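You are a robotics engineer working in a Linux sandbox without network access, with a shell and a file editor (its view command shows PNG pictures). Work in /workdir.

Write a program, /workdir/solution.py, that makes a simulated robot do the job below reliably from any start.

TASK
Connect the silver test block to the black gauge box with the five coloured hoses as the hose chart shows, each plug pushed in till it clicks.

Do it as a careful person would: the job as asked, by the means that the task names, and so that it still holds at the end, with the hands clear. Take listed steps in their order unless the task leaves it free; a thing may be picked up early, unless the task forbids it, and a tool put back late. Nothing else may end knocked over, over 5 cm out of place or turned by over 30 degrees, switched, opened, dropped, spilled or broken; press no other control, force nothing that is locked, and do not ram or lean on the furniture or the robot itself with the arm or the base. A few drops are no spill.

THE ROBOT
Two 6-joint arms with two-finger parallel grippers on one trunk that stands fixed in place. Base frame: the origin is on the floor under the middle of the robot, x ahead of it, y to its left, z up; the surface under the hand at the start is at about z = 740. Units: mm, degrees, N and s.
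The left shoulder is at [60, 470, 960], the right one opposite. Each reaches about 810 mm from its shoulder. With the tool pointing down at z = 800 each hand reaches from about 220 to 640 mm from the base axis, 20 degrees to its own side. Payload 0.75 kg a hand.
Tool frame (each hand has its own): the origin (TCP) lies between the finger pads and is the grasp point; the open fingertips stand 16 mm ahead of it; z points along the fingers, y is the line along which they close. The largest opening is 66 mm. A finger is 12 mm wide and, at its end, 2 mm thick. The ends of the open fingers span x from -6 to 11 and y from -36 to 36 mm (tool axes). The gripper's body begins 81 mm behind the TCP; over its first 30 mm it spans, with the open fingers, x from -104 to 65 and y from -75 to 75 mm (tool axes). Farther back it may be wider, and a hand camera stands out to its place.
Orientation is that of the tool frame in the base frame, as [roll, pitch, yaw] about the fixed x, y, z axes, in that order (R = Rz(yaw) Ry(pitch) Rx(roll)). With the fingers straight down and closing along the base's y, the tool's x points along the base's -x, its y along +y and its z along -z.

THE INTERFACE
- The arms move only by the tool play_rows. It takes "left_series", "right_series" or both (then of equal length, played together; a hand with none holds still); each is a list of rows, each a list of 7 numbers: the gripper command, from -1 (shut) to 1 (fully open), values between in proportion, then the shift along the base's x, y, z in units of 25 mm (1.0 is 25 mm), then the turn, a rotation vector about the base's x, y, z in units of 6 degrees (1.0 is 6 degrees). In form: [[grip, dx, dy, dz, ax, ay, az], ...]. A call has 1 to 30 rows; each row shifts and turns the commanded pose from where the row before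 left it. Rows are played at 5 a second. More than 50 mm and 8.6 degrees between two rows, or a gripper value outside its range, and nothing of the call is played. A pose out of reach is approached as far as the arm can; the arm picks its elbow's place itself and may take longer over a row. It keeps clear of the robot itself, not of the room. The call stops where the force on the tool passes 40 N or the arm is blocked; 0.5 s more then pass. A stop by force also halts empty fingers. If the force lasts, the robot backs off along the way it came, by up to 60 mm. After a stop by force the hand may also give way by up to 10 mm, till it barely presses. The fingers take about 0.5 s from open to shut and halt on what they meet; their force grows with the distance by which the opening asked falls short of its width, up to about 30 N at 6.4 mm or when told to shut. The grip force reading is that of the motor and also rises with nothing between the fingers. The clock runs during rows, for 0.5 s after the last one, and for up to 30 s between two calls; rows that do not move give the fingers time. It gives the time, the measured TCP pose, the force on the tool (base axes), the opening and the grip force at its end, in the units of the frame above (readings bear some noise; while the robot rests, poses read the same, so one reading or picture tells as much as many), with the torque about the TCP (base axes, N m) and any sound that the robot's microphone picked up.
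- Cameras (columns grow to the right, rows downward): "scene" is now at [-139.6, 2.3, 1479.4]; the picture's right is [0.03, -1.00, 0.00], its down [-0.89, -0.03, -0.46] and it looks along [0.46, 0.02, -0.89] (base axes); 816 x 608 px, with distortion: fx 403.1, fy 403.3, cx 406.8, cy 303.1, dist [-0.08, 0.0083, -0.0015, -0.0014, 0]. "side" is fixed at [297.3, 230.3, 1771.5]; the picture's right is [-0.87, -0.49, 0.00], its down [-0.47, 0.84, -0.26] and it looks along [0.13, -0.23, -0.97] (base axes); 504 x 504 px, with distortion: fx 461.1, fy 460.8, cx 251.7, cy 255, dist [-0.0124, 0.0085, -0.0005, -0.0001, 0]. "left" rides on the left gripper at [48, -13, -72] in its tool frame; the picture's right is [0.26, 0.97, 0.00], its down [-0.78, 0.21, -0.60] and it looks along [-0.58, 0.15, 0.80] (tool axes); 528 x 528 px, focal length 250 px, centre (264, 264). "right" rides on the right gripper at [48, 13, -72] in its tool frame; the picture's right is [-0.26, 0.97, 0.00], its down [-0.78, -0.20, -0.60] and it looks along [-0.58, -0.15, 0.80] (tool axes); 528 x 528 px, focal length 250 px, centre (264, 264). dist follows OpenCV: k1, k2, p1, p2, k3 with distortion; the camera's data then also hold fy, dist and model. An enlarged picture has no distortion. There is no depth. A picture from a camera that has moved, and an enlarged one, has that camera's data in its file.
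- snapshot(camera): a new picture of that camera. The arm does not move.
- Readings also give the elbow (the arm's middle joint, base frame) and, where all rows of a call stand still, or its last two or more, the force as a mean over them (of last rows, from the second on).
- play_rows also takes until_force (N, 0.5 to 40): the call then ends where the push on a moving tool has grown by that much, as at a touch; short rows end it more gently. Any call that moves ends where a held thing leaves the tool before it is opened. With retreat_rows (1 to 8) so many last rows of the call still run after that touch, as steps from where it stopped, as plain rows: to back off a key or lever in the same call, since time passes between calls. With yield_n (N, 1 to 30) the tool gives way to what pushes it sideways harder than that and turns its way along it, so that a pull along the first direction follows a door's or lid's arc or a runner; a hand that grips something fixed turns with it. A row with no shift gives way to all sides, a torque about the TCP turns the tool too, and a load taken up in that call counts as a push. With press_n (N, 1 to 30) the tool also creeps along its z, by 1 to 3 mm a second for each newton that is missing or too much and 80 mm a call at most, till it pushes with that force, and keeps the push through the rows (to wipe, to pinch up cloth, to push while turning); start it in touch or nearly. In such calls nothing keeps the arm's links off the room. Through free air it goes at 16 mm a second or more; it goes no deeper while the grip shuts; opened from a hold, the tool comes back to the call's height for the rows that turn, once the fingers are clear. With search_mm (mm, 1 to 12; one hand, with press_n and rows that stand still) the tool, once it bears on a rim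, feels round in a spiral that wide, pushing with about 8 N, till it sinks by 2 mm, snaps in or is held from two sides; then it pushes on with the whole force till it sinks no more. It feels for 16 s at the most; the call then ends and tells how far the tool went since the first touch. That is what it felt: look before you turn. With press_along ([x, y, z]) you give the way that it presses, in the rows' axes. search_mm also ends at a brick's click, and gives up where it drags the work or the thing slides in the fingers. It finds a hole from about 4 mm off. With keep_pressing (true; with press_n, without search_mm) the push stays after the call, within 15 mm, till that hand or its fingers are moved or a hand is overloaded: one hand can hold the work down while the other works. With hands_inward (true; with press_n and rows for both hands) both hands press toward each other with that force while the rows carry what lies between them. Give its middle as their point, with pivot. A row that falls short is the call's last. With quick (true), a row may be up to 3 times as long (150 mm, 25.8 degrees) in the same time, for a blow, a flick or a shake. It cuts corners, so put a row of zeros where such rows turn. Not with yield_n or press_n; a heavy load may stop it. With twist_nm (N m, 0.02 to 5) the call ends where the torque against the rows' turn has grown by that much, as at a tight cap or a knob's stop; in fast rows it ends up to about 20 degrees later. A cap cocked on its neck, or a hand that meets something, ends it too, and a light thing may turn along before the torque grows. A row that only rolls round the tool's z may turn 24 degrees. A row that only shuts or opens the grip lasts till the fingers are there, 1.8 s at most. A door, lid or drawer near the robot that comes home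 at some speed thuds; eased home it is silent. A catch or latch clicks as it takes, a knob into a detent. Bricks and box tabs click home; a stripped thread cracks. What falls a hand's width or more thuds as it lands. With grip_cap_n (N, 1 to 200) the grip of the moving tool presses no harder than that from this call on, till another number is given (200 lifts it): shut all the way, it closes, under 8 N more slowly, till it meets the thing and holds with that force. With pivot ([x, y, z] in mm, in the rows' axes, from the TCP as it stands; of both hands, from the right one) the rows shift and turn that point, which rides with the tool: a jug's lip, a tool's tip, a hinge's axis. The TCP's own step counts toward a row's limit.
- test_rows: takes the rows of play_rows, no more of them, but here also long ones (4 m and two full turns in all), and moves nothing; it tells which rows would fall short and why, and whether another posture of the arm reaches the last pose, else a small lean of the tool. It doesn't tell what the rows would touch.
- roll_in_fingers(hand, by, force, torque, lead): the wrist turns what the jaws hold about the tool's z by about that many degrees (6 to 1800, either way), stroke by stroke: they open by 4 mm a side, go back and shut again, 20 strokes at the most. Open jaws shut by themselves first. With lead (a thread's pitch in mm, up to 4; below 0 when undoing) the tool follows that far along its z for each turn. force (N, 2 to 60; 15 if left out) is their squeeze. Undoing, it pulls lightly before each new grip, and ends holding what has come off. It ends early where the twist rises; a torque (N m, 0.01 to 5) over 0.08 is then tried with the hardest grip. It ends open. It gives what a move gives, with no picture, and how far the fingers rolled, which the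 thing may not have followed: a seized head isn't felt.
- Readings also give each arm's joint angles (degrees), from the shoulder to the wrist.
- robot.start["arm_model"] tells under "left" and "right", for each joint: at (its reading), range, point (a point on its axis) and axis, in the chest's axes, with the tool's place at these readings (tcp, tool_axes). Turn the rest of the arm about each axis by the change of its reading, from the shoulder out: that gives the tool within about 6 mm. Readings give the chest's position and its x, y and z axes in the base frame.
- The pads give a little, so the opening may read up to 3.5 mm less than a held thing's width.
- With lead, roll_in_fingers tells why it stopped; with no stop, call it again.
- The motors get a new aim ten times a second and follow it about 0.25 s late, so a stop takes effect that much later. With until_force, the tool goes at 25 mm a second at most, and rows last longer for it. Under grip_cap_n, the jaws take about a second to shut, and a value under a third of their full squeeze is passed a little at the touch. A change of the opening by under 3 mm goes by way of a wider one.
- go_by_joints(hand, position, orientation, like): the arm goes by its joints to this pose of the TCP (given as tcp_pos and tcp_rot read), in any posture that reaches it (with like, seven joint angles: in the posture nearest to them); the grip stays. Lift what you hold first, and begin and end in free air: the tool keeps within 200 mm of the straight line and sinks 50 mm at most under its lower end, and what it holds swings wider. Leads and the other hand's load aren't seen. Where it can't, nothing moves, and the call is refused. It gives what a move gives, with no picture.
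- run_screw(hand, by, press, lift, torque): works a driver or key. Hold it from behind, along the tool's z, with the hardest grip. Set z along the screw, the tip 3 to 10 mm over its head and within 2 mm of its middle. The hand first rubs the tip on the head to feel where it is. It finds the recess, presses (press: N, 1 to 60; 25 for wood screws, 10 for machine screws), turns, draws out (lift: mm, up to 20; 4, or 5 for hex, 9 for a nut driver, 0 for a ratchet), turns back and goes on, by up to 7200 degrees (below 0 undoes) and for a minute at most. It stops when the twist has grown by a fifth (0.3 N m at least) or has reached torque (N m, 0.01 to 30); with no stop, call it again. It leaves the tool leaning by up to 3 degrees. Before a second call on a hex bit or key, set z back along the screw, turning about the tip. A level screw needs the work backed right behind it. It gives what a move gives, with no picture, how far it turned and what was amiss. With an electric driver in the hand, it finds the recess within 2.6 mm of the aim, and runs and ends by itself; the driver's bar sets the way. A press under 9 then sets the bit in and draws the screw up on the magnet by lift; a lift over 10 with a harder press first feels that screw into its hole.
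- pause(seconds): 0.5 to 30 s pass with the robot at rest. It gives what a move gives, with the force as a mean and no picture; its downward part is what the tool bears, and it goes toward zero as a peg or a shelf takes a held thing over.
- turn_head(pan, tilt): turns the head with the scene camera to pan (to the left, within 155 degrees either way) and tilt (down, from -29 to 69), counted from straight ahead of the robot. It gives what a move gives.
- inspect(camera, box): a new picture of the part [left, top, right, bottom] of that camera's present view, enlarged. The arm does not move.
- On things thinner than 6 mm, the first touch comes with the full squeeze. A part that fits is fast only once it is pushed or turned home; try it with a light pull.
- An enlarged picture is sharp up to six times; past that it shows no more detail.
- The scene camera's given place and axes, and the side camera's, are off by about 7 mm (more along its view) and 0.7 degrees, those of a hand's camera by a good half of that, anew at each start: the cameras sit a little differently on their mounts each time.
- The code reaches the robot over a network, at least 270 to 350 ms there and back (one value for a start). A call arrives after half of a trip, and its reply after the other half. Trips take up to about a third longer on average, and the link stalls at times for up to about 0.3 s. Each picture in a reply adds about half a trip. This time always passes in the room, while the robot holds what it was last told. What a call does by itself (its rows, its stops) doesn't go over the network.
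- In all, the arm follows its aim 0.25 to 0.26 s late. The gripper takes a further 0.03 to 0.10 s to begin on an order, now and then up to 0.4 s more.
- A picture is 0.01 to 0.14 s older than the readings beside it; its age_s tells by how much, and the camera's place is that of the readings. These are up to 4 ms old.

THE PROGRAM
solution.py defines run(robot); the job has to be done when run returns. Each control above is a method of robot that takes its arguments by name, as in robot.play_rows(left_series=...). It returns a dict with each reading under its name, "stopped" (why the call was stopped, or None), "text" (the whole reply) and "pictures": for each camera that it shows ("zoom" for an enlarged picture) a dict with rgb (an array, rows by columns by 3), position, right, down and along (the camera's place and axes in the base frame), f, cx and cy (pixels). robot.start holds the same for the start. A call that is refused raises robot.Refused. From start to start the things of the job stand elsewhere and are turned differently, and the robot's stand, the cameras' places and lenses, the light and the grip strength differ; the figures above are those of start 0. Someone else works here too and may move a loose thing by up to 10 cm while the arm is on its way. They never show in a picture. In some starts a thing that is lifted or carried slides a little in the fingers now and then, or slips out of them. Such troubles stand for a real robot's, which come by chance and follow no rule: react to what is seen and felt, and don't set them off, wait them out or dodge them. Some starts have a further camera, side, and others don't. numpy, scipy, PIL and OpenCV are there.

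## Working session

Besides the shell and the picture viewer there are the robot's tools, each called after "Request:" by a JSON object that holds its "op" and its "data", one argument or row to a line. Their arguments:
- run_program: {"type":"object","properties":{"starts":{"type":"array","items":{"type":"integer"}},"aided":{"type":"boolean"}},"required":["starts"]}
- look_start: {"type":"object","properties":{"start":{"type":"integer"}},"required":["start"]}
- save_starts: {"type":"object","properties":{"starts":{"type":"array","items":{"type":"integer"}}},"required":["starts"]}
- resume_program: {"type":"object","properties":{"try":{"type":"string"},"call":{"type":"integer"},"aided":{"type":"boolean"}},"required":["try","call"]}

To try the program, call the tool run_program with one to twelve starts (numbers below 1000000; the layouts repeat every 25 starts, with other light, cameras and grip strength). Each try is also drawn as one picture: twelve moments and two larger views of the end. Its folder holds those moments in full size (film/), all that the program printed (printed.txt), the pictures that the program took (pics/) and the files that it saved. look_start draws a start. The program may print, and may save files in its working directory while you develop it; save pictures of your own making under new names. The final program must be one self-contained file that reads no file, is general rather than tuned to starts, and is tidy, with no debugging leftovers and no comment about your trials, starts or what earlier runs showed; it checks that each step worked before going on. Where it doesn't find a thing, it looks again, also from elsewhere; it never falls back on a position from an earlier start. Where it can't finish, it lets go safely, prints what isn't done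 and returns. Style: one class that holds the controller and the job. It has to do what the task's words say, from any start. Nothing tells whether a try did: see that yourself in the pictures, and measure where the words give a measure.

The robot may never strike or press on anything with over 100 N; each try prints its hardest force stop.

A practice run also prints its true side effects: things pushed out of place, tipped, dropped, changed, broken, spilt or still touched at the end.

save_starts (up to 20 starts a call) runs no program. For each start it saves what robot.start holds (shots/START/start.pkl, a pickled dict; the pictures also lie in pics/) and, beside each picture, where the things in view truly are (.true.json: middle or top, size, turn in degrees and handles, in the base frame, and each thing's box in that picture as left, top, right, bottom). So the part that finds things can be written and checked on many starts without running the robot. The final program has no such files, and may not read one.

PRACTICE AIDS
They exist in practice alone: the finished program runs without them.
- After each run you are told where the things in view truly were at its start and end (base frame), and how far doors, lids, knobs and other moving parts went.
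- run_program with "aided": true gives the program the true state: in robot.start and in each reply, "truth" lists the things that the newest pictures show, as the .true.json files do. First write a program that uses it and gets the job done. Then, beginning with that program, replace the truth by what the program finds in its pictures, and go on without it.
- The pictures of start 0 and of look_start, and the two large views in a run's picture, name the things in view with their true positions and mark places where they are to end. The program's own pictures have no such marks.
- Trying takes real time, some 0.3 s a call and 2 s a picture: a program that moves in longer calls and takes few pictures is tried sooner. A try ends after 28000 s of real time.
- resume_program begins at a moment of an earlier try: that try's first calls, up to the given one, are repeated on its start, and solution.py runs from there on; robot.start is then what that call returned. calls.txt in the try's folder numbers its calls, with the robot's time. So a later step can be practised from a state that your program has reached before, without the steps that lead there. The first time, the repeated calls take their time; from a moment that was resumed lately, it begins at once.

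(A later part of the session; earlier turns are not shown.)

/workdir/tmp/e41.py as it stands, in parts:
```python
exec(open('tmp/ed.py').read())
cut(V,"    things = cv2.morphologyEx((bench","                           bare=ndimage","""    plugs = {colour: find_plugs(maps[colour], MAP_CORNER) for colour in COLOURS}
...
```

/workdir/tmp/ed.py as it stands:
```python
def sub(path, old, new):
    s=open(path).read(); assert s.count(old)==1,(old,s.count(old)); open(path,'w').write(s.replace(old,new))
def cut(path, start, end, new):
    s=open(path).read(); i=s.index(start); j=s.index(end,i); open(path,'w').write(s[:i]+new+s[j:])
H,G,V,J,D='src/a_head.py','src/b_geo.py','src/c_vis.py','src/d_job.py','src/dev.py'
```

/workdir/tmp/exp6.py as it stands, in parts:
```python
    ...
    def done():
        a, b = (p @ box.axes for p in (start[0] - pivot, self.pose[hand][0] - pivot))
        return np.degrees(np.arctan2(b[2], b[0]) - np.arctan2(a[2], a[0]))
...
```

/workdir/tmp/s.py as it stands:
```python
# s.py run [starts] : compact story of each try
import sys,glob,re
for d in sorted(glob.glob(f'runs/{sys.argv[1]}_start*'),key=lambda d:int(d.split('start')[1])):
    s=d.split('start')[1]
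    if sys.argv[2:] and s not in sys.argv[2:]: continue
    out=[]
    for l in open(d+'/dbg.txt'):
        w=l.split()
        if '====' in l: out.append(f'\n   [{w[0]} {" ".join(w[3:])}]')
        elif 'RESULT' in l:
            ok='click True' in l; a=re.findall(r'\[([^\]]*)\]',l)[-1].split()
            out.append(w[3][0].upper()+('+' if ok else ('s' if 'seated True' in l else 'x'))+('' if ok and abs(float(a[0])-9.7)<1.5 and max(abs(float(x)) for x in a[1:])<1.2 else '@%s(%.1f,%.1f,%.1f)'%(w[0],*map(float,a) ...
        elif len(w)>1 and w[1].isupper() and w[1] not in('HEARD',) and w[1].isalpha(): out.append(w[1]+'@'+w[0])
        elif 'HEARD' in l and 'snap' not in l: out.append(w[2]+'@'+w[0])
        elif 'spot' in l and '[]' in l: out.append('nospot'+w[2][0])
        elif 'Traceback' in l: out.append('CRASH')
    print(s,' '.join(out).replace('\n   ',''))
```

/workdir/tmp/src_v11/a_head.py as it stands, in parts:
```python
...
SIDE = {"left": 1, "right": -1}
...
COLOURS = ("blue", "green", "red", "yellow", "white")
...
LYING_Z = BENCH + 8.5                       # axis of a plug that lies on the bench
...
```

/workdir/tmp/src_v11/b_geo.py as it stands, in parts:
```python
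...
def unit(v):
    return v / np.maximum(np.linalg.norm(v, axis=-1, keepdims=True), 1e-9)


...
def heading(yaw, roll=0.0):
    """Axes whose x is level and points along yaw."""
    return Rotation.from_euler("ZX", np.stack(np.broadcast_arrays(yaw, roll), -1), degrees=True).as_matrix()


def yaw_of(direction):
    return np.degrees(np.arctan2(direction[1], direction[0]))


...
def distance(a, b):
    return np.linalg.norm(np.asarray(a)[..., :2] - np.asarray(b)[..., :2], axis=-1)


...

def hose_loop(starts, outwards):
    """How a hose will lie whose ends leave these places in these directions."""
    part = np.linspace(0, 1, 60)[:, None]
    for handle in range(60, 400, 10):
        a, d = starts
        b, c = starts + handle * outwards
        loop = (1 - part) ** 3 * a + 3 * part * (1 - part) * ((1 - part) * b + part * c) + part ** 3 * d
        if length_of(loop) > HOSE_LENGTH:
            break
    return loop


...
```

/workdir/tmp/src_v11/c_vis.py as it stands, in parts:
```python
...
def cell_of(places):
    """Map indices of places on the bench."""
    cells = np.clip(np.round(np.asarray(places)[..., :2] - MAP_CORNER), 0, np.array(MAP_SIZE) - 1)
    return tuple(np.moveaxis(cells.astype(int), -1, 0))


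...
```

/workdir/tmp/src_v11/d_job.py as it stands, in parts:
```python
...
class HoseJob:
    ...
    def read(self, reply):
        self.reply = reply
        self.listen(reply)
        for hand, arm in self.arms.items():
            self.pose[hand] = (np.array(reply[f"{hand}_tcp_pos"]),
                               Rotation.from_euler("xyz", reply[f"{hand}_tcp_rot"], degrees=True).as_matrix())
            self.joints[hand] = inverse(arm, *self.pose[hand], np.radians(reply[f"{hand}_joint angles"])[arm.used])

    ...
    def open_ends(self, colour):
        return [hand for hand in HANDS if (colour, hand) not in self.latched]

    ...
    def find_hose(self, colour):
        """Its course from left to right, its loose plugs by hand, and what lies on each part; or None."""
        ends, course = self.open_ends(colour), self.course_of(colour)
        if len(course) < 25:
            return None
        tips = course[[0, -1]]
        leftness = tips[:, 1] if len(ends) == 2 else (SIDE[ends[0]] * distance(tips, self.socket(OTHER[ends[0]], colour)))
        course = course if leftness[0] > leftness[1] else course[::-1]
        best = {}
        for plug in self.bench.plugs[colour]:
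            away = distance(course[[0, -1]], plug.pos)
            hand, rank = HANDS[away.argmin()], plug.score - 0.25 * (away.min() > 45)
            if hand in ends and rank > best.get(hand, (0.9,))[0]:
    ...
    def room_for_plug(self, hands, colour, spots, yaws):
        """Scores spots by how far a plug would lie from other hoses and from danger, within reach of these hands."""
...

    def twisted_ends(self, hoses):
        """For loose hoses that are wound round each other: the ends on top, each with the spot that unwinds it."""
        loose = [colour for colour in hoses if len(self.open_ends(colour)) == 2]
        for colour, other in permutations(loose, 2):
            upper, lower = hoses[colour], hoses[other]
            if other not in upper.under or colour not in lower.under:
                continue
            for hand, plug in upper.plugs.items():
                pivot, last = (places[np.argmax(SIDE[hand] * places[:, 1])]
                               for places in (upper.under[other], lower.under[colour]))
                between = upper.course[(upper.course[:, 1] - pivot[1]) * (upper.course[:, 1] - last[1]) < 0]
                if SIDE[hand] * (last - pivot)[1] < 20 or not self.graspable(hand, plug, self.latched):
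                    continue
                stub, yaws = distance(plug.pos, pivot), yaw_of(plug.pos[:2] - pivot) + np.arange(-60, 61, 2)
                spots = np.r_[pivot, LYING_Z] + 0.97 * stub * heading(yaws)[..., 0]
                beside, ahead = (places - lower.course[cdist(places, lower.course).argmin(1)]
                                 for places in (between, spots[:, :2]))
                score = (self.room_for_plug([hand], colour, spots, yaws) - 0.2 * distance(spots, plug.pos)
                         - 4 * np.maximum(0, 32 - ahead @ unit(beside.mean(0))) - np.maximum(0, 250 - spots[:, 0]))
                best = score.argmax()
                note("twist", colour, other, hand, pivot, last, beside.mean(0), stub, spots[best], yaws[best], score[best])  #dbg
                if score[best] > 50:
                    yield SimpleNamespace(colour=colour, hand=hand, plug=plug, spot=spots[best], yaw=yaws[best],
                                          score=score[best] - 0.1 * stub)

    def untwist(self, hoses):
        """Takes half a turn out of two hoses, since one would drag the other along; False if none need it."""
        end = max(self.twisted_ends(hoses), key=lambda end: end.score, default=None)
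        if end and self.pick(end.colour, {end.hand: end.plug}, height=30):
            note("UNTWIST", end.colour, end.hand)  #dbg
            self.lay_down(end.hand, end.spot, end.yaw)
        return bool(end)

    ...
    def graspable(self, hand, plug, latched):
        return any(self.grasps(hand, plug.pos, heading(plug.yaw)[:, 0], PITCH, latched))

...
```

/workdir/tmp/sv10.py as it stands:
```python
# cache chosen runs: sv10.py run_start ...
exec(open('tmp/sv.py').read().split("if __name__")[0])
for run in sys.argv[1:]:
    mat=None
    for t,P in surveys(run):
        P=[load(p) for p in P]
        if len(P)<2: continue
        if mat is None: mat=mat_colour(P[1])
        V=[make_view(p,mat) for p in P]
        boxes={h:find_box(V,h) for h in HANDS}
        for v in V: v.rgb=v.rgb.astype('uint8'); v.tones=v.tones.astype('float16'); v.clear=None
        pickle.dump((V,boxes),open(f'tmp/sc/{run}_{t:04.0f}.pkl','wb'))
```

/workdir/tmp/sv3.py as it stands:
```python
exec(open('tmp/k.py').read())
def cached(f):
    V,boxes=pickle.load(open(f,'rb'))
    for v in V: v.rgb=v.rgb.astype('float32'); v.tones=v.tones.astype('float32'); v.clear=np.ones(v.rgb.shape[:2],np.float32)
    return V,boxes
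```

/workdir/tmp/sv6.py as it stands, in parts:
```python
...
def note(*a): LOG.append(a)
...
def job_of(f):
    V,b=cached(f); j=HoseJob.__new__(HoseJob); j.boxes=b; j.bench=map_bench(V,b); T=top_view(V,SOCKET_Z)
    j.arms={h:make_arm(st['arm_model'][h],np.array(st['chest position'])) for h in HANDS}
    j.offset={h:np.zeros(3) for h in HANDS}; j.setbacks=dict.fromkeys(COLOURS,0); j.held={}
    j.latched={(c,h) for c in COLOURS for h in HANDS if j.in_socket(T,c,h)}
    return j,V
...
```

View /workdir/tmp/a.png

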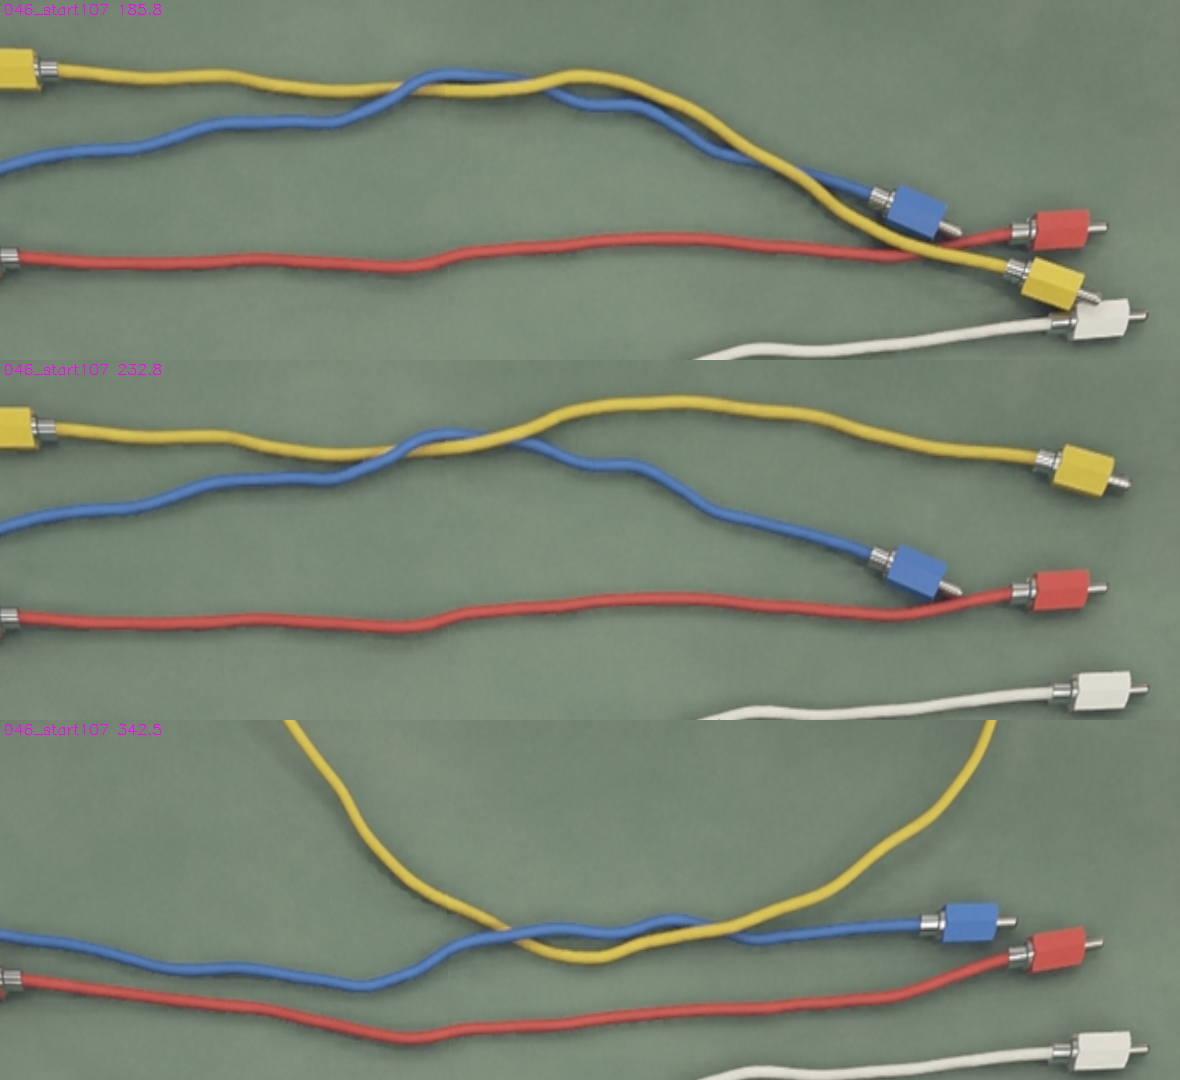

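```bash
cd /workdir; python3 tmp/s.py 046 102 104 108 109 110 111 114 118 122 124 | sed 's/([^)]*)//g' | cut -c1-900; cat tmp/sv6.py
```

```text
102 PEEK@26.5 [32.3 yellow] L+ R+ PEEK@147.0 [152.7 red] BADHOLD@197.8 NOSOCKET@197.8 L+@229.8 LAY@233.6 PEEK@256.6 [262.4 red] R+ PEEK@339.7 [345.6 white] L+ R+ PEEK@464.8 [470.5 blue] L+ R+ PEEK@586.5 [592.2 green] BADHOLD@641.2 NOSOCKET@641.2 L+ LAY@675.8 PEEK@695.9 [701.0 green] R+
104 PEEK@27.1 [32.7 yellow] CROWDED@37.1 BADHOLD@58.0 MISSED@64.7 PEEK@77.5 [83.3 yellow] CROWDED@87.7 PEEK@167.2 [172.9 yellow] LAY@259.7 [282.4 yellow] CROWDED@294.9 R+@361.8 L+ [403.2 red] R+@481.4 L+@513.6 [523.0 blue] BADHOLD@556.2 MISSED@564.2 [568.6 white] CROWDED@579.6 L+@650.1 R+@684.9 [693.0 green] R+ L+@790.0 [799.0 blue] R+@870.5 L+@903.4
108 PEEK@25.3 [30.7 yellow] LAY@120.4 [143.3 yellow] R+ L+ [250.9 red] R+@318.6 L+ [357.4 blue] R+@429.1 L+ [467.7 white] L+@534.1 R+ [571.6 green] MISSED@616.8 [620.6 green] SHORT@642.4 R+ L+@721.9
109 [19.9 white] L+ R+@118.3 [126.3 yellow] R+@198.4 L+ [239.0 red] L+ R+@336.9 PEEK@353.9 [359.5 blue] CROWDED@364.5 R+ L+ PEEK@477.5 [482.5 green] MISSED@525.4 PEEK@536.7 [542.3 green] R+ L+
110 PEEK@25.3 [31.0 yellow] L+ R+ PEEK@143.0 [148.4 green] L+ R+@246.7 PEEK@262.5 [268.3 red] L+@335.0 R+ PEEK@383.0 [388.6 blue] CROWDED@393.7 L+ R+ PEEK@507.4 [512.6 white] L+ R+
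111 UNTWIST@45.1 LAY@45.1 UNTWIST@83.6 LAY@83.6 [97.4 yellow] L+@168.0 R+@201.3 [209.1 white] L+@276.8 R+ [317.3 blue] R+@387.5 L+@420.1 [429.0 green] EMPTY@461.1 MISSED@471.9 [475.7 green] R+@546.1 L+ [587.0 red] CROWDED@599.4 thud@629.7 STOPPED@634.9 R+ [682.0 red] L+
114 PEEK@25.8 [31.4 white] L+ R+ PEEK@148.7 [154.4 blue] R+ L+ PEEK@267.5 [272.9 yellow] L+ R+ PEEK@384.2 [389.7 red] FETCH@389.7 LAY@461.4 PEEK@481.8 [487.4 red] L+ R+ PEEK@613.7 [619.3 green] R+ L+@728.7
118 CROWDED@29.9 UNTWIST@52.6 LAY@52.6 UNTWIST@92.1 LAY@92.1 UNTWIST@129.9 LAY@129.9 UNTWIST@167.9 LAY@167.9 [180.0 yellow] L+ R+ [294.2 white] CROWDED@306.2 L+ R+ [419.9 red] L+ R+ [530.2 blue] L+ R+@630.2 [638.4 green] CROWDED@649.3 L+ R+
122 UNTWIST@42.0 LAY@42.0 UNTWIST@78.7 LAY@78.7 [90.9 red] L+ R+ [201.4 yellow] R+ L+ [304.9 blue] R+ L+ [413.2 white] L+ R+ [522.0 green] L+ R+
124 [20.6 yellow] STOPPED@50.5 BADHOLD@50.5 EMPTY@50.5 MISSED@61.6 [65.6 red] BADHOLD@94.3 MISSED@102.2 [106.2 red] R+ L+ [215.2 white] thud@245.8 STOPPED@250.7 R+ [297.5 white] L+ [364.3 yellow] CROWDED@375.6 R+ L+@473.8 [481.4 blue] R+ L+@580.3 [589.0 green] R+ L+@689.5
exec(open('tmp/sv3.py').read())
exec(open('src/d_job.py').read())
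LOG=[]
def note(*a): LOG.append(a)
st=pickle.load(open('shots/0/start.pkl','rb'))
def job_of(f):
    V,b=cached(f); j=HoseJob.__new__(HoseJob); j.boxes=b; j.bench=map_bench(V,b); T=top_view(V,SOCKET_Z)
    j.arms={h:make_arm(st['arm_model'][h],np.array(st['chest position'])) for h in HANDS}
    j.offset={h:np.zeros(3) for h in HANDS}; j.setbacks=dict.fromkeys(COLOURS,0); j.held={}
    j.latched={(c,h) for c in COLOURS for h in HANDS if j.in_socket(T,c,h)}
    return j,V
if __name__=='__main__':
  for f in sorted(glob.glob('tmp/sc/'+sys.argv[1]))[int(sys.argv[2])::int(sys.argv[3])]:
    j,V=job_of(f); H={c:j.find_hose(c) for c in COLOURS if j.open_ends(c)}; H={c:h for c,h in H.items() if h}
    if not H: continue
    j.next_hose(H); line=f[11:-4]
    for c,h in H.items():
        line+=f' | {c[0]}{length_of(h.course):.0f}'+''.join('<'+u[0] for u in h.under if u in H)+''.join(f' {e[0].upper()}'+('?' if e not in h.plugs else ''.join('<'+u[0] for u in h.plugs[e].near)+("" if j.graspable(e,h.plugs[e],j.latched) else "#")) for e in j.open_ends(c) if e not in h.plugs or h.plugs[e].near or not j.graspable(e,h.plugs[e],j.latched))
    print(line,' => ',''.join(c[0] for c in LOG[-1][1]),'%.1f'%sum(LOG[-1][2]),flush=True)
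```

```bash
cd /workdir; for r in runs/04[0126]_start*; do n=$(grep -ac "UNTWIST" $r/dbg.txt); [ $n -gt 0 ] && echo -n "$(basename $r):$n "; done; echo; (timeout 560 python3 tmp/sv10.py 046_start107 046_start119 046_start109 046_start111 046_start118 046_start122 &) ; sleep 200; ls tmp/sc | grep -c ^046
```

```text
040_start18:2 040_start43:2 040_start47:3 040_start57:4 040_start61:1 041_start59:3 042_start68:3 042_start72:5 042_start82:4 042_start86:1 046_start107:5 046_start111:2 046_start118:4 046_start122:2 
65
```

```bash
cd /workdir; cat tmp/ed.py; cat > tmp/e1.py <<'E'
exec(open('tmp/ed.py').read())
sub(G,'''def hose_loop(''','''def side_of(course, places):
    """How far places lie to the left of a course, or of the lines that go on from its ends."""
    nearest = cdist(places, course).argmin(1)
    along = unit(ndimage.uniform_filter1d(np.gradient(course, axis=0), 9, axis=0))[nearest]
    return np.sum((places - course[nearest]) * along[:, ::-1] * [-1, 1], 1)


def hose_loop(''')
cut(J,'    def twisted_ends(self, hoses):','    def untwist(self, hoses):','''    def crossings(self, hoses, colour, other):
        """Where one hose crosses another, from left to right, without those that undo each other."""
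        course, maps, found = hoses[colour].course, self.bench.maps, []
        sides = side_of(hoses[other].course, course)
        apart = np.flatnonzero(abs(sides) > 2)
        for i, j in zip(apart, apart[1:]):
            if sides[i] * sides[j] < 0 and cdist(course[i:j + 1], hoses[other].course[2:-2]).min() < 4:
                cells = cell_of(course[i:j + 1])
                on_top = maps[colour][cells].sum() > maps[other][cells].sum()
                if found and found[-1].on_top == on_top:
                    found.pop()
                else:
                    found.append(SimpleNamespace(pos=course[(i + j) // 2], on_top=on_top, side=np.sign(sides[j])))
        return found

    def twisted_ends(self, hoses):
        """For loose hoses that are wound round each other: the ends on top, each with the spot that unwinds it."""
        for colour, other in permutations([colour for colour in hoses if len(self.open_ends(colour)) == 2], 2):
            for hand, plug in hoses[colour].plugs.items():
                crossings = self.crossings(hoses, colour, other)[::SIDE[hand]]
                if len(crossings) < 2 or not crossings[0].on_top or not self.graspable(hand, plug, self.latched):
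                    continue
                pivot = crossings[1].pos
                stub, yaws = distance(plug.pos, pivot), yaw_of(plug.pos[:2] - pivot) + np.arange(-60, 61, 2)
                spots = np.r_[pivot, LYING_Z] + 0.97 * stub * heading(yaws)[..., 0]
                across = SIDE[hand] * crossings[0].side * side_of(hoses[other].course, spots[:, :2])
                score = (self.room_for_plug([hand], colour, spots, yaws) - 0.2 * distance(spots, plug.pos)
                         - 4 * np.maximum(0, 32 - across) - np.maximum(0, 250 - spots[:, 0]))
                best = score.argmax()
                note("twist", colour, other, hand, len(crossings), pivot, stub, spots[best], yaws[best], score[best])  #dbg
                if score[best] > 50:
                    yield SimpleNamespace(colour=colour, hand=hand, plug=plug, spot=spots[best], yaw=yaws[best],
                                          score=score[best] - 0.1 * stub)

''')
E
python3 tmp/e1.py; cat > tmp/sv12.py <<'E'
exec(open('tmp/sv6.py').read().split("if __name__")[0])
from itertools import combinations
fs=sorted(f for g in sys.argv[1].split(',') for f in glob.glob('tmp/sc/'+g))
for f in fs[int(sys.argv[2])::int(sys.argv[3])]:
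    j,V=job_of(f); H={c:j.find_hose(c) for c in COLOURS if len(j.open_ends(c))==2}; H={c:h for c,h in H.items() if h}
    out=[]
    for a,b in combinations(H,2):
        w=''.join((a if c.on_top else b)[0] for c in j.crossings(H,a,b)); v=''.join((b if c.on_top else a)[0] for c in j.crossings(H,b,a))
        old=a in H[b].under and b in H[a].under
        if len(w)>1 or len(v)>1 or old: out.append(f'{a[0]}{b[0]}:{w}/{v}'+('' if old else '(new)'))
    if out:
        e=max(j.twisted_ends(H),key=lambda e:e.score,default=None)
        print(f[7:-4],out,e and (e.colour,e.hand,e.plug.pos[:2],e.spot[:2].round(),round(e.score)),flush=True)
E
(timeout 570 python3 tmp/sv12.py '046*,042*,040*' 0 2 > tmp/x0.txt & timeout 570 python3 tmp/sv12.py '046*,042*,040*' 1 2 > tmp/x1.txt; wait); sort tmp/x0.txt tmp/x1.txt | sed 's/array//g'
```

```text
def sub(path, old, new):
    s=open(path).read(); assert s.count(old)==1,(old,s.count(old)); open(path,'w').write(s.replace(old,new))
def cut(path, start, end, new):
    s=open(path).read(); i=s.index(start); j=s.index(end,i); open(path,'w').write(s[:i]+new+s[j:])
H,G,V,J,D='src/a_head.py','src/b_geo.py','src/c_vis.py','src/d_job.py','src/dev.py'
042_start68_0011 ['gw:wgw/wgw'] ('white', 'right', ([ 268., -418.]), ([ 312., -409.]), 112)
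042_start68_0070 ['gw:wg/wg'] ('green', 'right', ([ 291., -470.]), ([ 411., -419.]), 62)
042_start68_0106 ['gw:wg/wg'] ('green', 'right', ([ 321., -461.]), ([ 410., -415.]), 79)
042_start72_0011 ['by:byb/byb'] ('blue', 'right', ([ 412., -207.]), ([ 333., -197.]), 103)
042_start72_0060 ['by:by/by'] ('yellow', 'right', ([ 389., -269.]), ([ 301., -250.]), 68)
042_start72_0209 ['by:y/y'] None
042_start72_0244 ['by:y/y'] None
042_start72_0279 ['by:y/y'] None
042_start82_0011 ['by:byby/byby'] ('blue', 'left', ([418., 288.]), ([467., 285.]), 84)
042_start82_0068 ['by:byby/byby'] ('blue', 'left', ([417., 293.]), ([454., 288.]), 89)
042_start82_0106 ['by:byb/byb'] ('blue', 'right', ([ 473., -256.]), ([ 397., -235.]), 63)
042_start82_0143 ['by:by/by'] ('blue', 'left', ([416., 297.]), ([464., 288.]), 86)
042_start86_0011 ['br:rb/rb'] ('red', 'left', ([414., 410.]), ([307., 388.]), 76)
046_start107_0011 ['by:byby/byby'] ('yellow', 'right', ([ 503., -317.]), ([ 440., -301.]), 88)
046_start107_0070 ['by:byby/byby'] ('blue', 'left', ([421., 301.]), ([457., 295.]), 87)
046_start107_0108 ['by:byb/byb'] ('blue', 'right', ([ 469., -227.]), ([ 398., -201.]), 65)
046_start107_0147 ['by:by/by'] ('yellow', 'right', ([ 422., -294.]), ([ 273., -223.]), 54)
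046_start107_0186 ['by:b/b'] None
046_start107_0233 ['by:by/by'] ('yellow', 'right', ([ 460., -290.]), ([ 269., -212.]), 50)
046_start111_0011 ['br:rb/rb', 'bw:w/w'] ('red', 'left', ([414., 406.]), ([306., 385.]), 74)
046_start111_0060 ['bw:wb/wb'] ('blue', 'right', ([ 278., -240.]), ([ 254., -227.]), 77)
046_start118_0011 ['gw:wgw/wgw'] ('white', 'right', ([ 256., -411.]), ([ 300., -402.]), 111)
046_start118_0068 ['gw:wg/wg'] ('white', 'left', ([334., 125.]), ([240., 115.]), 45)
046_start118_0105 ['gw:g/g'] None
046_start118_0143 ['gw:wg/wg'] ('green', 'right', ([ 273., -468.]), ([ 310., -457.]), 47)Traceback (most recent call last):
  File "/workdir/tmp/sv12.py", line 5, in <module>
    j,V=job_of(f); H={c:j.find_hose(c) for c in COLOURS if len(j.open_ends(c))==2}; H={c:h for c,h in H.items() if h}
        ~~~~~~^^^
  File "<string>", line 7, in job_of
  File "<string>", line 225, in map_bench
AttributeError: 'NoneType' object has no attribute 'pos'
Traceback (most recent call last):
  File "/workdir/tmp/sv12.py", line 5, in <module>
    j,V=job_of(f); H={c:j.find_hose(c) for c in COLOURS if len(j.open_ends(c))==2}; H={c:h for c,h in H.items() if h}
        ~~~~~~^^^
  File "<string>", line 7, in job_of
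  File "<string>", line 225, in map_bench
AttributeError: 'NoneType' object has no attribute 'pos'
```

```bash
cd /workdir; rm tmp/sc/046_start119_08[5-9]*; ls tmp/sc | grep "042_start72\|046_start111\|046_start122\|040_start18" | tr '\n' ' '; python3 tmp/sv.py 2 800 046_start111:11,60,97,209 042_start72:60,100,140,209
```

```text
042_start72_0011.pkl 042_start72_0060.pkl 042_start72_0097.pkl 042_start72_0209.pkl 042_start72_0244.pkl 042_start72_0279.pkl 042_start72_0315.pkl 042_start72_0429.pkl 042_start72_0543.pkl 042_start72_0665.pkl 042_start72_0718.pkl 042_start72_0836.pkl 046_start111_0011.pkl 046_start111_0060.pkl 046_start111_0097.pkl 046_start111_0209.pkl 046_start111_0317.pkl 046_start111_0429.pkl 046_start111_0476.pkl 046_start111_0587.pkl 046_start111_0682.pkl 046_start111_0754.pkl 046_start122_0011.pkl 046_start122_0056.pkl 046_start122_0091.pkl 046_start122_0201.pkl 046_start122_0305.pkl 046_start122_0413.pkl 046_start122_0522.pkl 046_start122_0636.pkl 
```

View /workdir/tmp/a.png

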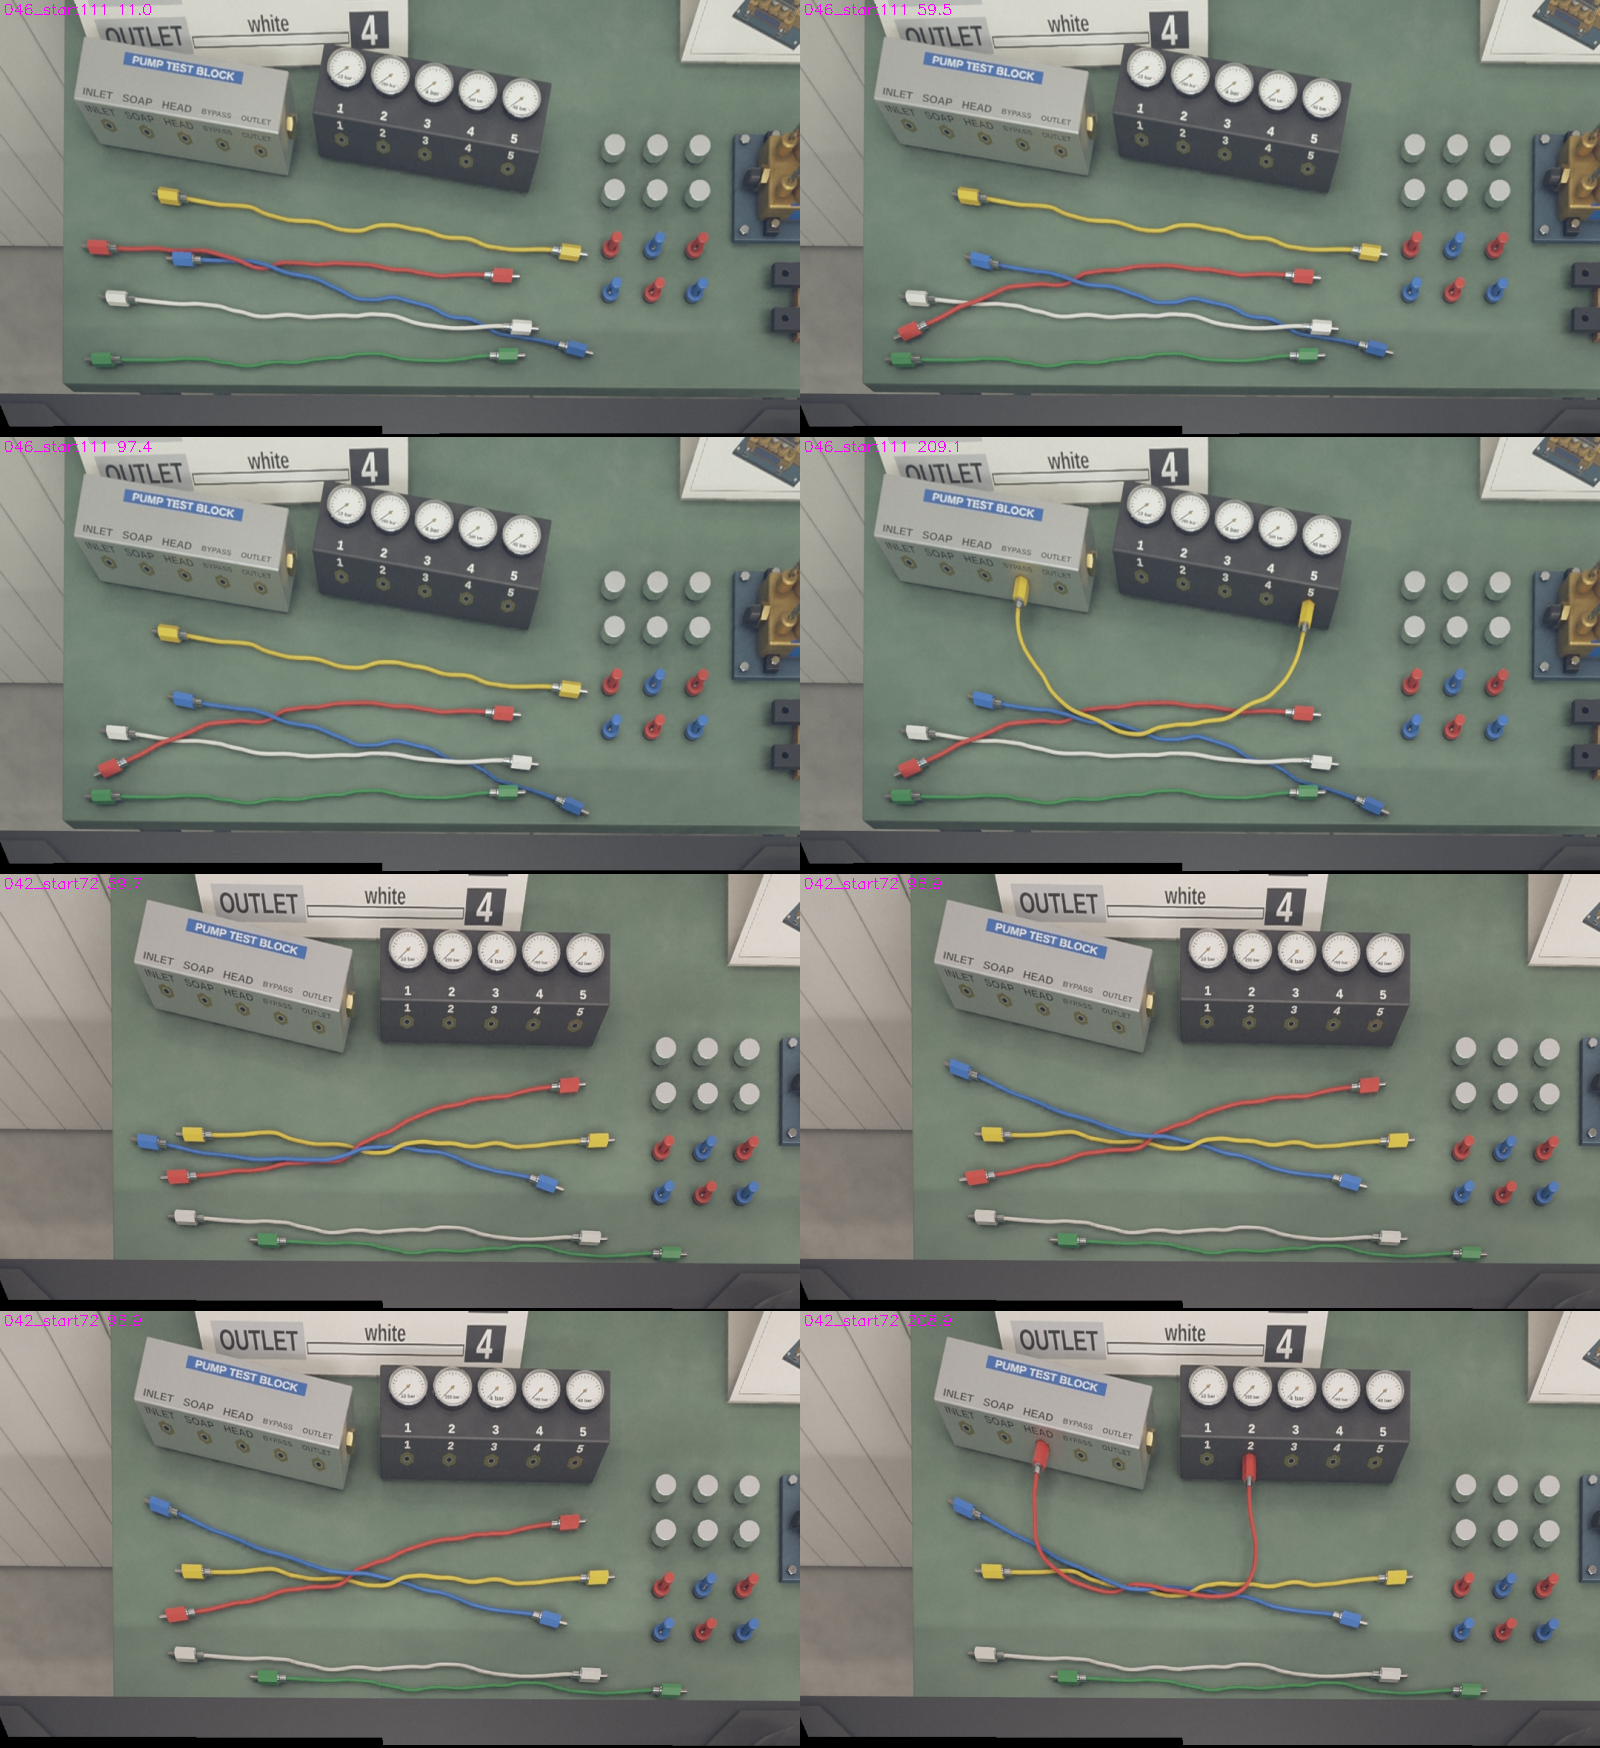

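```bash
cd /workdir; cat > tmp/e2.py <<'E'
exec(open('tmp/ed.py').read())
sub(J,'''        course, maps, found = hoses[colour].course, self.bench.maps, []
        sides = side_of(hoses[other].course, course)
''','''        course, below, maps, found = hoses[colour].course[15:-15], hoses[other].course[10:-10], self.bench.maps, []
        sides = side_of(below, course)
''')
sub(J,"cdist(course[i:j + 1], hoses[other].course[2:-2]).min() < 4","cdist(course[i:j + 1], below).min() < 4")
sub(J,"        if len(course) < 25:\n            return None","        if len(course) < 35:\n            return None")
E
python3 tmp/e2.py
(timeout 570 python3 tmp/sv12.py '046*,042*,040*,039*' 0 2 > tmp/x0.txt & timeout 570 python3 tmp/sv12.py '046*,042*,040*,039*' 1 2 > tmp/x1.txt; wait); sort tmp/x0.txt tmp/x1.txt | sed 's/array//g'
```

```text
039_start18_0011 ['gw:wgw/wgw'] ('white', 'right', ([ 266., -399.]), ([ 310., -390.]), 111)
039_start18_0127 ['gw:wgw/wgw'] ('white', 'right', ([ 267., -400.]), ([ 311., -391.]), 112)
039_start18_0148 ['gw:wgw/wgw'] ('white', 'right', ([ 266., -399.]), ([ 310., -390.]), 111)
039_start18_0169 ['gw:wgw/wgw'] ('white', 'right', ([ 266., -399.]), ([ 310., -390.]), 111)
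042_start68_0011 ['gw:wgw/wgw'] ('white', 'right', ([ 268., -418.]), ([ 312., -409.]), 112)
042_start68_0070 ['gw:wg/wg'] ('green', 'right', ([ 291., -470.]), ([ 411., -419.]), 62)
042_start68_0106 ['gw:wg/wg'] ('green', 'right', ([ 321., -461.]), ([ 410., -415.]), 79)
042_start72_0011 ['by:byb/byb'] ('blue', 'right', ([ 412., -207.]), ([ 333., -197.]), 103)
042_start72_0060 ['by:by/by'] ('yellow', 'right', ([ 389., -269.]), ([ 301., -250.]), 68)
042_start72_0209 ['by:y/y'] None
042_start72_0244 ['by:y/y'] None
042_start72_0279 ['by:y/y'] None
042_start82_0011 ['by:byby/byby'] ('blue', 'left', ([418., 288.]), ([467., 285.]), 84)
042_start82_0068 ['by:byby/byby'] ('blue', 'left', ([417., 293.]), ([454., 288.]), 89)
042_start82_0106 ['by:byb/byb'] ('blue', 'right', ([ 473., -256.]), ([ 397., -235.]), 63)
042_start82_0143 ['by:by/by'] ('blue', 'left', ([416., 297.]), ([464., 288.]), 86)
042_start86_0011 ['br:rb/rb'] ('red', 'left', ([414., 410.]), ([307., 388.]), 76)
046_start107_0011 ['by:byby/byb'] None
046_start107_0070 ['by:byby/byby'] ('blue', 'left', ([421., 301.]), ([457., 295.]), 87)
046_start107_0108 ['by:byb/byb'] ('blue', 'right', ([ 469., -227.]), ([ 398., -201.]), 65)
046_start107_0147 ['by:by/by'] ('yellow', 'right', ([ 422., -294.]), ([ 273., -223.]), 54)
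046_start107_0186 ['by:b/b'] None
046_start107_0233 ['by:by/by'] ('yellow', 'right', ([ 460., -290.]), ([ 269., -212.]), 50)
046_start111_0011 ['br:rb/rb', 'bw:w/w'] ('red', 'left', ([414., 406.]), ([306., 385.]), 74)
046_start111_0060 ['bw:w/w'] None
046_start118_0011 ['gw:wgw/wgw'] ('white', 'right', ([ 256., -411.]), ([ 300., -402.]), 111)
046_start118_0068 ['gw:wg/wg'] ('white', 'left', ([334., 125.]), ([240., 115.]), 45)
046_start118_0105 ['gw:g/g'] None
046_start118_0143 ['gw:wg/wg'] ('green', 'right', ([ 273., -468.]), ([ 310., -457.]), 47)
046_start122_0011 ['by:byb/byb'] ('blue', 'right', ([ 397., -240.]), ([ 318., -230.]), 103)
046_start122_0056 ['by:by/by'] ('yellow', 'right', ([ 377., -304.]), ([ 276., -283.]), 61)
```

```bash
cd /workdir; cat > tmp/e3.py <<'E'
exec(open('tmp/ed.py').read())
cut(J,'    def crossings(self','    def twisted_ends(','''    def crossings(self, hoses, colour, other):
        """Where one hose crosses another, from left to right, without those that undo each other."""
        course, beside, maps, found = hoses[colour].course[12:-12], hoses[other].course, self.bench.maps, []
        sides = side_of(beside, course)
        apart = np.flatnonzero(abs(sides) > 2)
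        for i, j in zip(apart, apart[1:]):
            if sides[i] * sides[j] < 0 and cdist(course[i:j + 1], beside[12:-12]).min() < 4:
                cells = cell_of(course[i:j + 1])
                on_top = maps[colour][cells].sum() > maps[other][cells].sum()
                if found and found[-1].on_top == on_top:
                    found.pop()
                else:
                    found.append(SimpleNamespace(pos=course[(i + j) // 2], on_top=on_top, side=np.sign(sides[j])))
        return found

''')
sub(G,"np.gradient(course, axis=0), 9, axis=0))","np.gradient(course, axis=0), 41, axis=0))")
E
python3 tmp/e3.py
(timeout 570 python3 tmp/sv12.py '046*,042*,040*,039*,027*_001*,024*_001*' 0 2 > tmp/x0.txt & timeout 570 python3 tmp/sv12.py '046*,042*,040*,039*,027*_001*,024*_001*' 1 2 > tmp/x1.txt; wait); sort tmp/x0.txt tmp/x1.txt | sed 's/array//g'
```

```text
024_start11_0010 ['br:rb/rb'] ('red', 'left', ([417., 428.]), ([309., 406.]), 76)
024_start7_0011 ['by:byby/byby'] ('yellow', 'right', ([ 519., -327.]), ([ 461., -315.]), 93)
027_start18_0011 ['gw:wgw/wgw'] ('white', 'right', ([ 266., -399.]), ([ 312., -389.]), 110)
027_start20_0010 ['gw:/'] None
027_start22_0011 ['by:byb/byb'] ('blue', 'right', ([ 411., -247.]), ([ 329., -238.]), 101)
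039_start18_0011 ['gw:wgw/wgw'] ('white', 'right', ([ 266., -399.]), ([ 310., -390.]), 111)
039_start18_0127 ['gw:wgw/wgw'] ('white', 'right', ([ 267., -400.]), ([ 311., -391.]), 112)
039_start18_0148 ['gw:wgw/wgw'] ('white', 'right', ([ 266., -399.]), ([ 310., -390.]), 111)
039_start18_0169 ['gw:wgw/wgw'] ('white', 'right', ([ 266., -399.]), ([ 310., -390.]), 111)
042_start68_0011 ['gw:wgw/wgw'] ('white', 'right', ([ 268., -418.]), ([ 312., -409.]), 112)
042_start68_0070 ['gw:wg/wg'] ('green', 'right', ([ 291., -470.]), ([ 411., -419.]), 62)
042_start68_0106 ['gw:wg/wg'] ('green', 'right', ([ 321., -461.]), ([ 410., -415.]), 79)
042_start72_0011 ['by:byb/byb'] ('blue', 'right', ([ 412., -207.]), ([ 333., -197.]), 103)
042_start72_0060 ['by:by/by'] ('blue', 'left', ([388., 339.]), ([478., 314.]), 86)
042_start72_0209 ['by:y/y'] None
042_start72_0244 ['by:y/y'] None
042_start72_0279 ['by:y/y'] None
042_start82_0011 ['by:byby/byby'] ('yellow', 'right', ([ 514., -335.]), ([ 457., -322.]), 95)
042_start82_0068 ['by:byby/byby'] ('yellow', 'right', ([ 529., -331.]), ([ 391., -305.]), 47)
042_start82_0106 ['by:byb/byb'] ('blue', 'right', ([ 473., -256.]), ([ 397., -235.]), 63)
042_start82_0143 ['by:by/by'] ('yellow', 'right', ([ 426., -334.]), ([ 270., -270.]), 57)
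042_start86_0011 ['br:rb/rb'] ('red', 'left', ([414., 410.]), ([307., 388.]), 76)
046_start107_0011 ['by:byby/byby'] ('yellow', 'right', ([ 503., -317.]), ([ 463., -306.]), 100)
046_start107_0070 ['by:byby/byby'] ('yellow', 'right', ([ 519., -308.]), ([ 386., -279.]), 49)
046_start107_0108 ['by:byb/byb'] ('blue', 'right', ([ 469., -227.]), ([ 398., -201.]), 65)
046_start107_0147 ['by:by/by'] ('yellow', 'right', ([ 422., -294.]), ([ 345., -263.]), 54)
046_start107_0186 ['by:b/b'] None
046_start107_0233 ['by:by/by'] ('yellow', 'right', ([ 460., -290.]), ([ 269., -212.]), 50)
046_start111_0011 ['br:rb/rb', 'bw:w/w'] ('red', 'left', ([414., 406.]), ([306., 385.]), 74)
046_start111_0060 ['bw:w/w'] None
046_start118_0011 ['gw:wgw/wgw'] ('white', 'right', ([ 256., -411.]), ([ 300., -402.]), 111)
046_start118_0068 ['gw:wg/wg'] ('green', 'right', ([ 272., -467.]), ([ 404., -417.]), 32)
046_start118_0105 ['gw:g/g'] None
046_start118_0143 ['gw:wg/wg'] ('green', 'right', ([ 273., -468.]), ([ 403., -414.]), 38)
046_start122_0011 ['by:byb/byb'] ('blue', 'right', ([ 397., -240.]), ([ 317., -230.]), 102)
046_start122_0056 ['by:by/by'] ('blue', 'left', ([368., 310.]), ([458., 286.]), 87)
```

```bash
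cd /workdir; cat > tmp/st1.py <<'E'
import glob,re,sys,collections
rows=[]
for r in sorted(sum((glob.glob(f'runs/{x}_start*') for x in sys.argv[1:]),[])):
    L=open(r+'/dbg.txt',errors='ignore').read().split('\n'); hoses={}; cur=None; boxx=500; done=collections.Counter()
    for l in L:
        w=l.split()
        if len(w)<2: continue
        if w[1]=='box' and w[2]=='right': boxx=float(re.findall(r'[-\d.]+',l.split('right')[1])[0])
        if w[1]=='hose': hoses[w[2]]=l
        if '==== connect' in l:
            h=hoses[w[3]]; under=re.findall(r"'(\w+)'",h.split(']')[0]); xs=[float(x) for x in re.findall(r'array\(\[\s*([\d.]+)',h)]
            cur=dict(run=r[5:],t=w[0],c=w[3],loops=sum(done[u]==2 for u in under),d=round(boxx-sum(xs)/max(len(xs),1)),n=len(xs),ev=[]); rows.append(cur)
        elif cur is not None:
            if w[1] in('BADHOLD','EMPTY','MISSED','FETCH','CROWDED'): cur['ev'].append(w[1][:3]+(w[2][0] if w[1]!='MISSED' else ''))
            if w[1]=='held': cur['last']=l
            if w[1]=='BADHOLD': cur['ev'].append('(z%s p%s q%s)'%(re.findall(r'[-\d.]+',cur['last'].split('[')[1])[2],cur['last'].split('pitch ')[1].split()[0],cur['last'].split(' q ')[1].split()[0]))
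            if w[1]=='HEARD' and w[2]!='snap': cur['ev'].append(w[2])
            if w[1]=='RESULT' and 'click True' in l: done[w[2]]+=1; cur['ev'].append('+')
S=collections.defaultdict(list)
for x in rows:
    if x['n']==2 and not any(e[:3]=='FET' for e in x['ev']): S[x['loops'],min(x['d']//70,3)].append(x['ev'].count('+')==2)
for k in sorted(S): print(k,sum(S[k]),'/',len(S[k]),end=' | ')
print()
for x in rows:
    if x['ev'].count('+')<x['n'] and x['ev'] and x['ev'][0][:3]!='FET': print(x['run'],x['t'],x['c'],x['loops'],x['d'],' '.join(x['ev']))
E
python3 tmp/st1.py 041 042 046
```

```text
(0, -1) 0 / 2 | (0, 0) 9 / 11 | (0, 1) 19 / 20 | (0, 2) 23 / 25 | (0, 3) 41 / 52 | (1, 0) 3 / 3 | (1, 1) 12 / 14 | (1, 2) 10 / 14 | (1, 3) 3 / 5 | (2, 0) 5 / 5 | (2, 1) 11 / 13 | (2, 2) 13 / 14 | (2, 3) 1 / 1 | (3, 1) 13 / 13 | (3, 2) 1 / 1 | (4, 1) 3 / 5 | (4, 2) 0 / 2 | 
041_start46 257.6 yellow 2 110 + BADl (z17.52 p8.82 q0.63)
041_start53 22.1 yellow 0 54 MIS
041_start53 297.1 green 1 228 MIS
041_start54 28.7 yellow 0 -7 CROl
041_start59 245.2 blue 1 116 CROr EMPr MIS
041_start59 657.2 green 0 258 MIS
041_start62 475.1 green 0 239 + BADl (z18.87 p-4.06 q0.49)
041_start67 460.4 green 0 288 MIS
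041_start75 137.2 blue 1 94 BADl (z14.33 p6.37 q0.67) MIS
041_start94 627.6 green 0 257 BADr (z18.54 p22.28 q0.69) MIS
041_start94 683.8 green 0 218 MIS
042_start51 20.7 red 0 176 CROl thud +
042_start65 464.8 green 1 234 BADl (z17.72 p-3.36 q0.59) MIS
042_start68 369.2 red 1 164 +
042_start72 664.9 green 0 273 MIS
042_start82 306.2 yellow 1 164 + BADl (z12.21 p-2.03 q0.64)
042_start82 473.8 red 2 170 EMPr MIS
042_start86 171.8 white 0 187 CROr BADr (z12.28 p2.56 q0.63) MIS
046_start102 152.7 red 1 178 BADr (z13.9 p-9.60 q0.59) +
046_start102 592.2 green 0 241 BADr (z15. p13.65 q0.60) +
046_start104 32.7 yellow 0 -9 CROl BADl (z23.56 p20.46 q0.70) MIS
046_start104 83.3 yellow 0 -9 CROl
046_start104 523.0 blue 2 85 BADr (z19.56 p25.40 q0.68) MIS
046_start107 680.9 blue 4 149 BADr (z9.99 p-3.25 q0.64) +
046_start107 772.5 blue 2 211 MIS
046_start107 806.5 blue 2 211 MIS
046_start107 921.2 blue 2 175 MIS
046_start107 940.7 blue 2 175 MIS
046_start108 571.6 green 0 246 MIS
046_start109 482.5 green 0 259 MIS
046_start111 429.0 green 0 256 EMPl MIS
046_start111 587.0 red 4 200 CROr thud +
046_start119 30.4 yellow 0 -13 MIS
046_start119 686.0 yellow 4 82 CROl BADl (z20.18 p26.55 q0.69) MIS
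046_start119 767.9 yellow 4 98 CROl + BADl (z12.97 p21.15 q0.43)
046_start124 20.6 yellow 0 81 BADr (z19.56 p15.74 q0.59) EMPl MIS
046_start124 65.6 red 0 226 BADr (z19.01 p9.01 q0.65) MIS
046_start124 215.2 white 1 194 thud +
```

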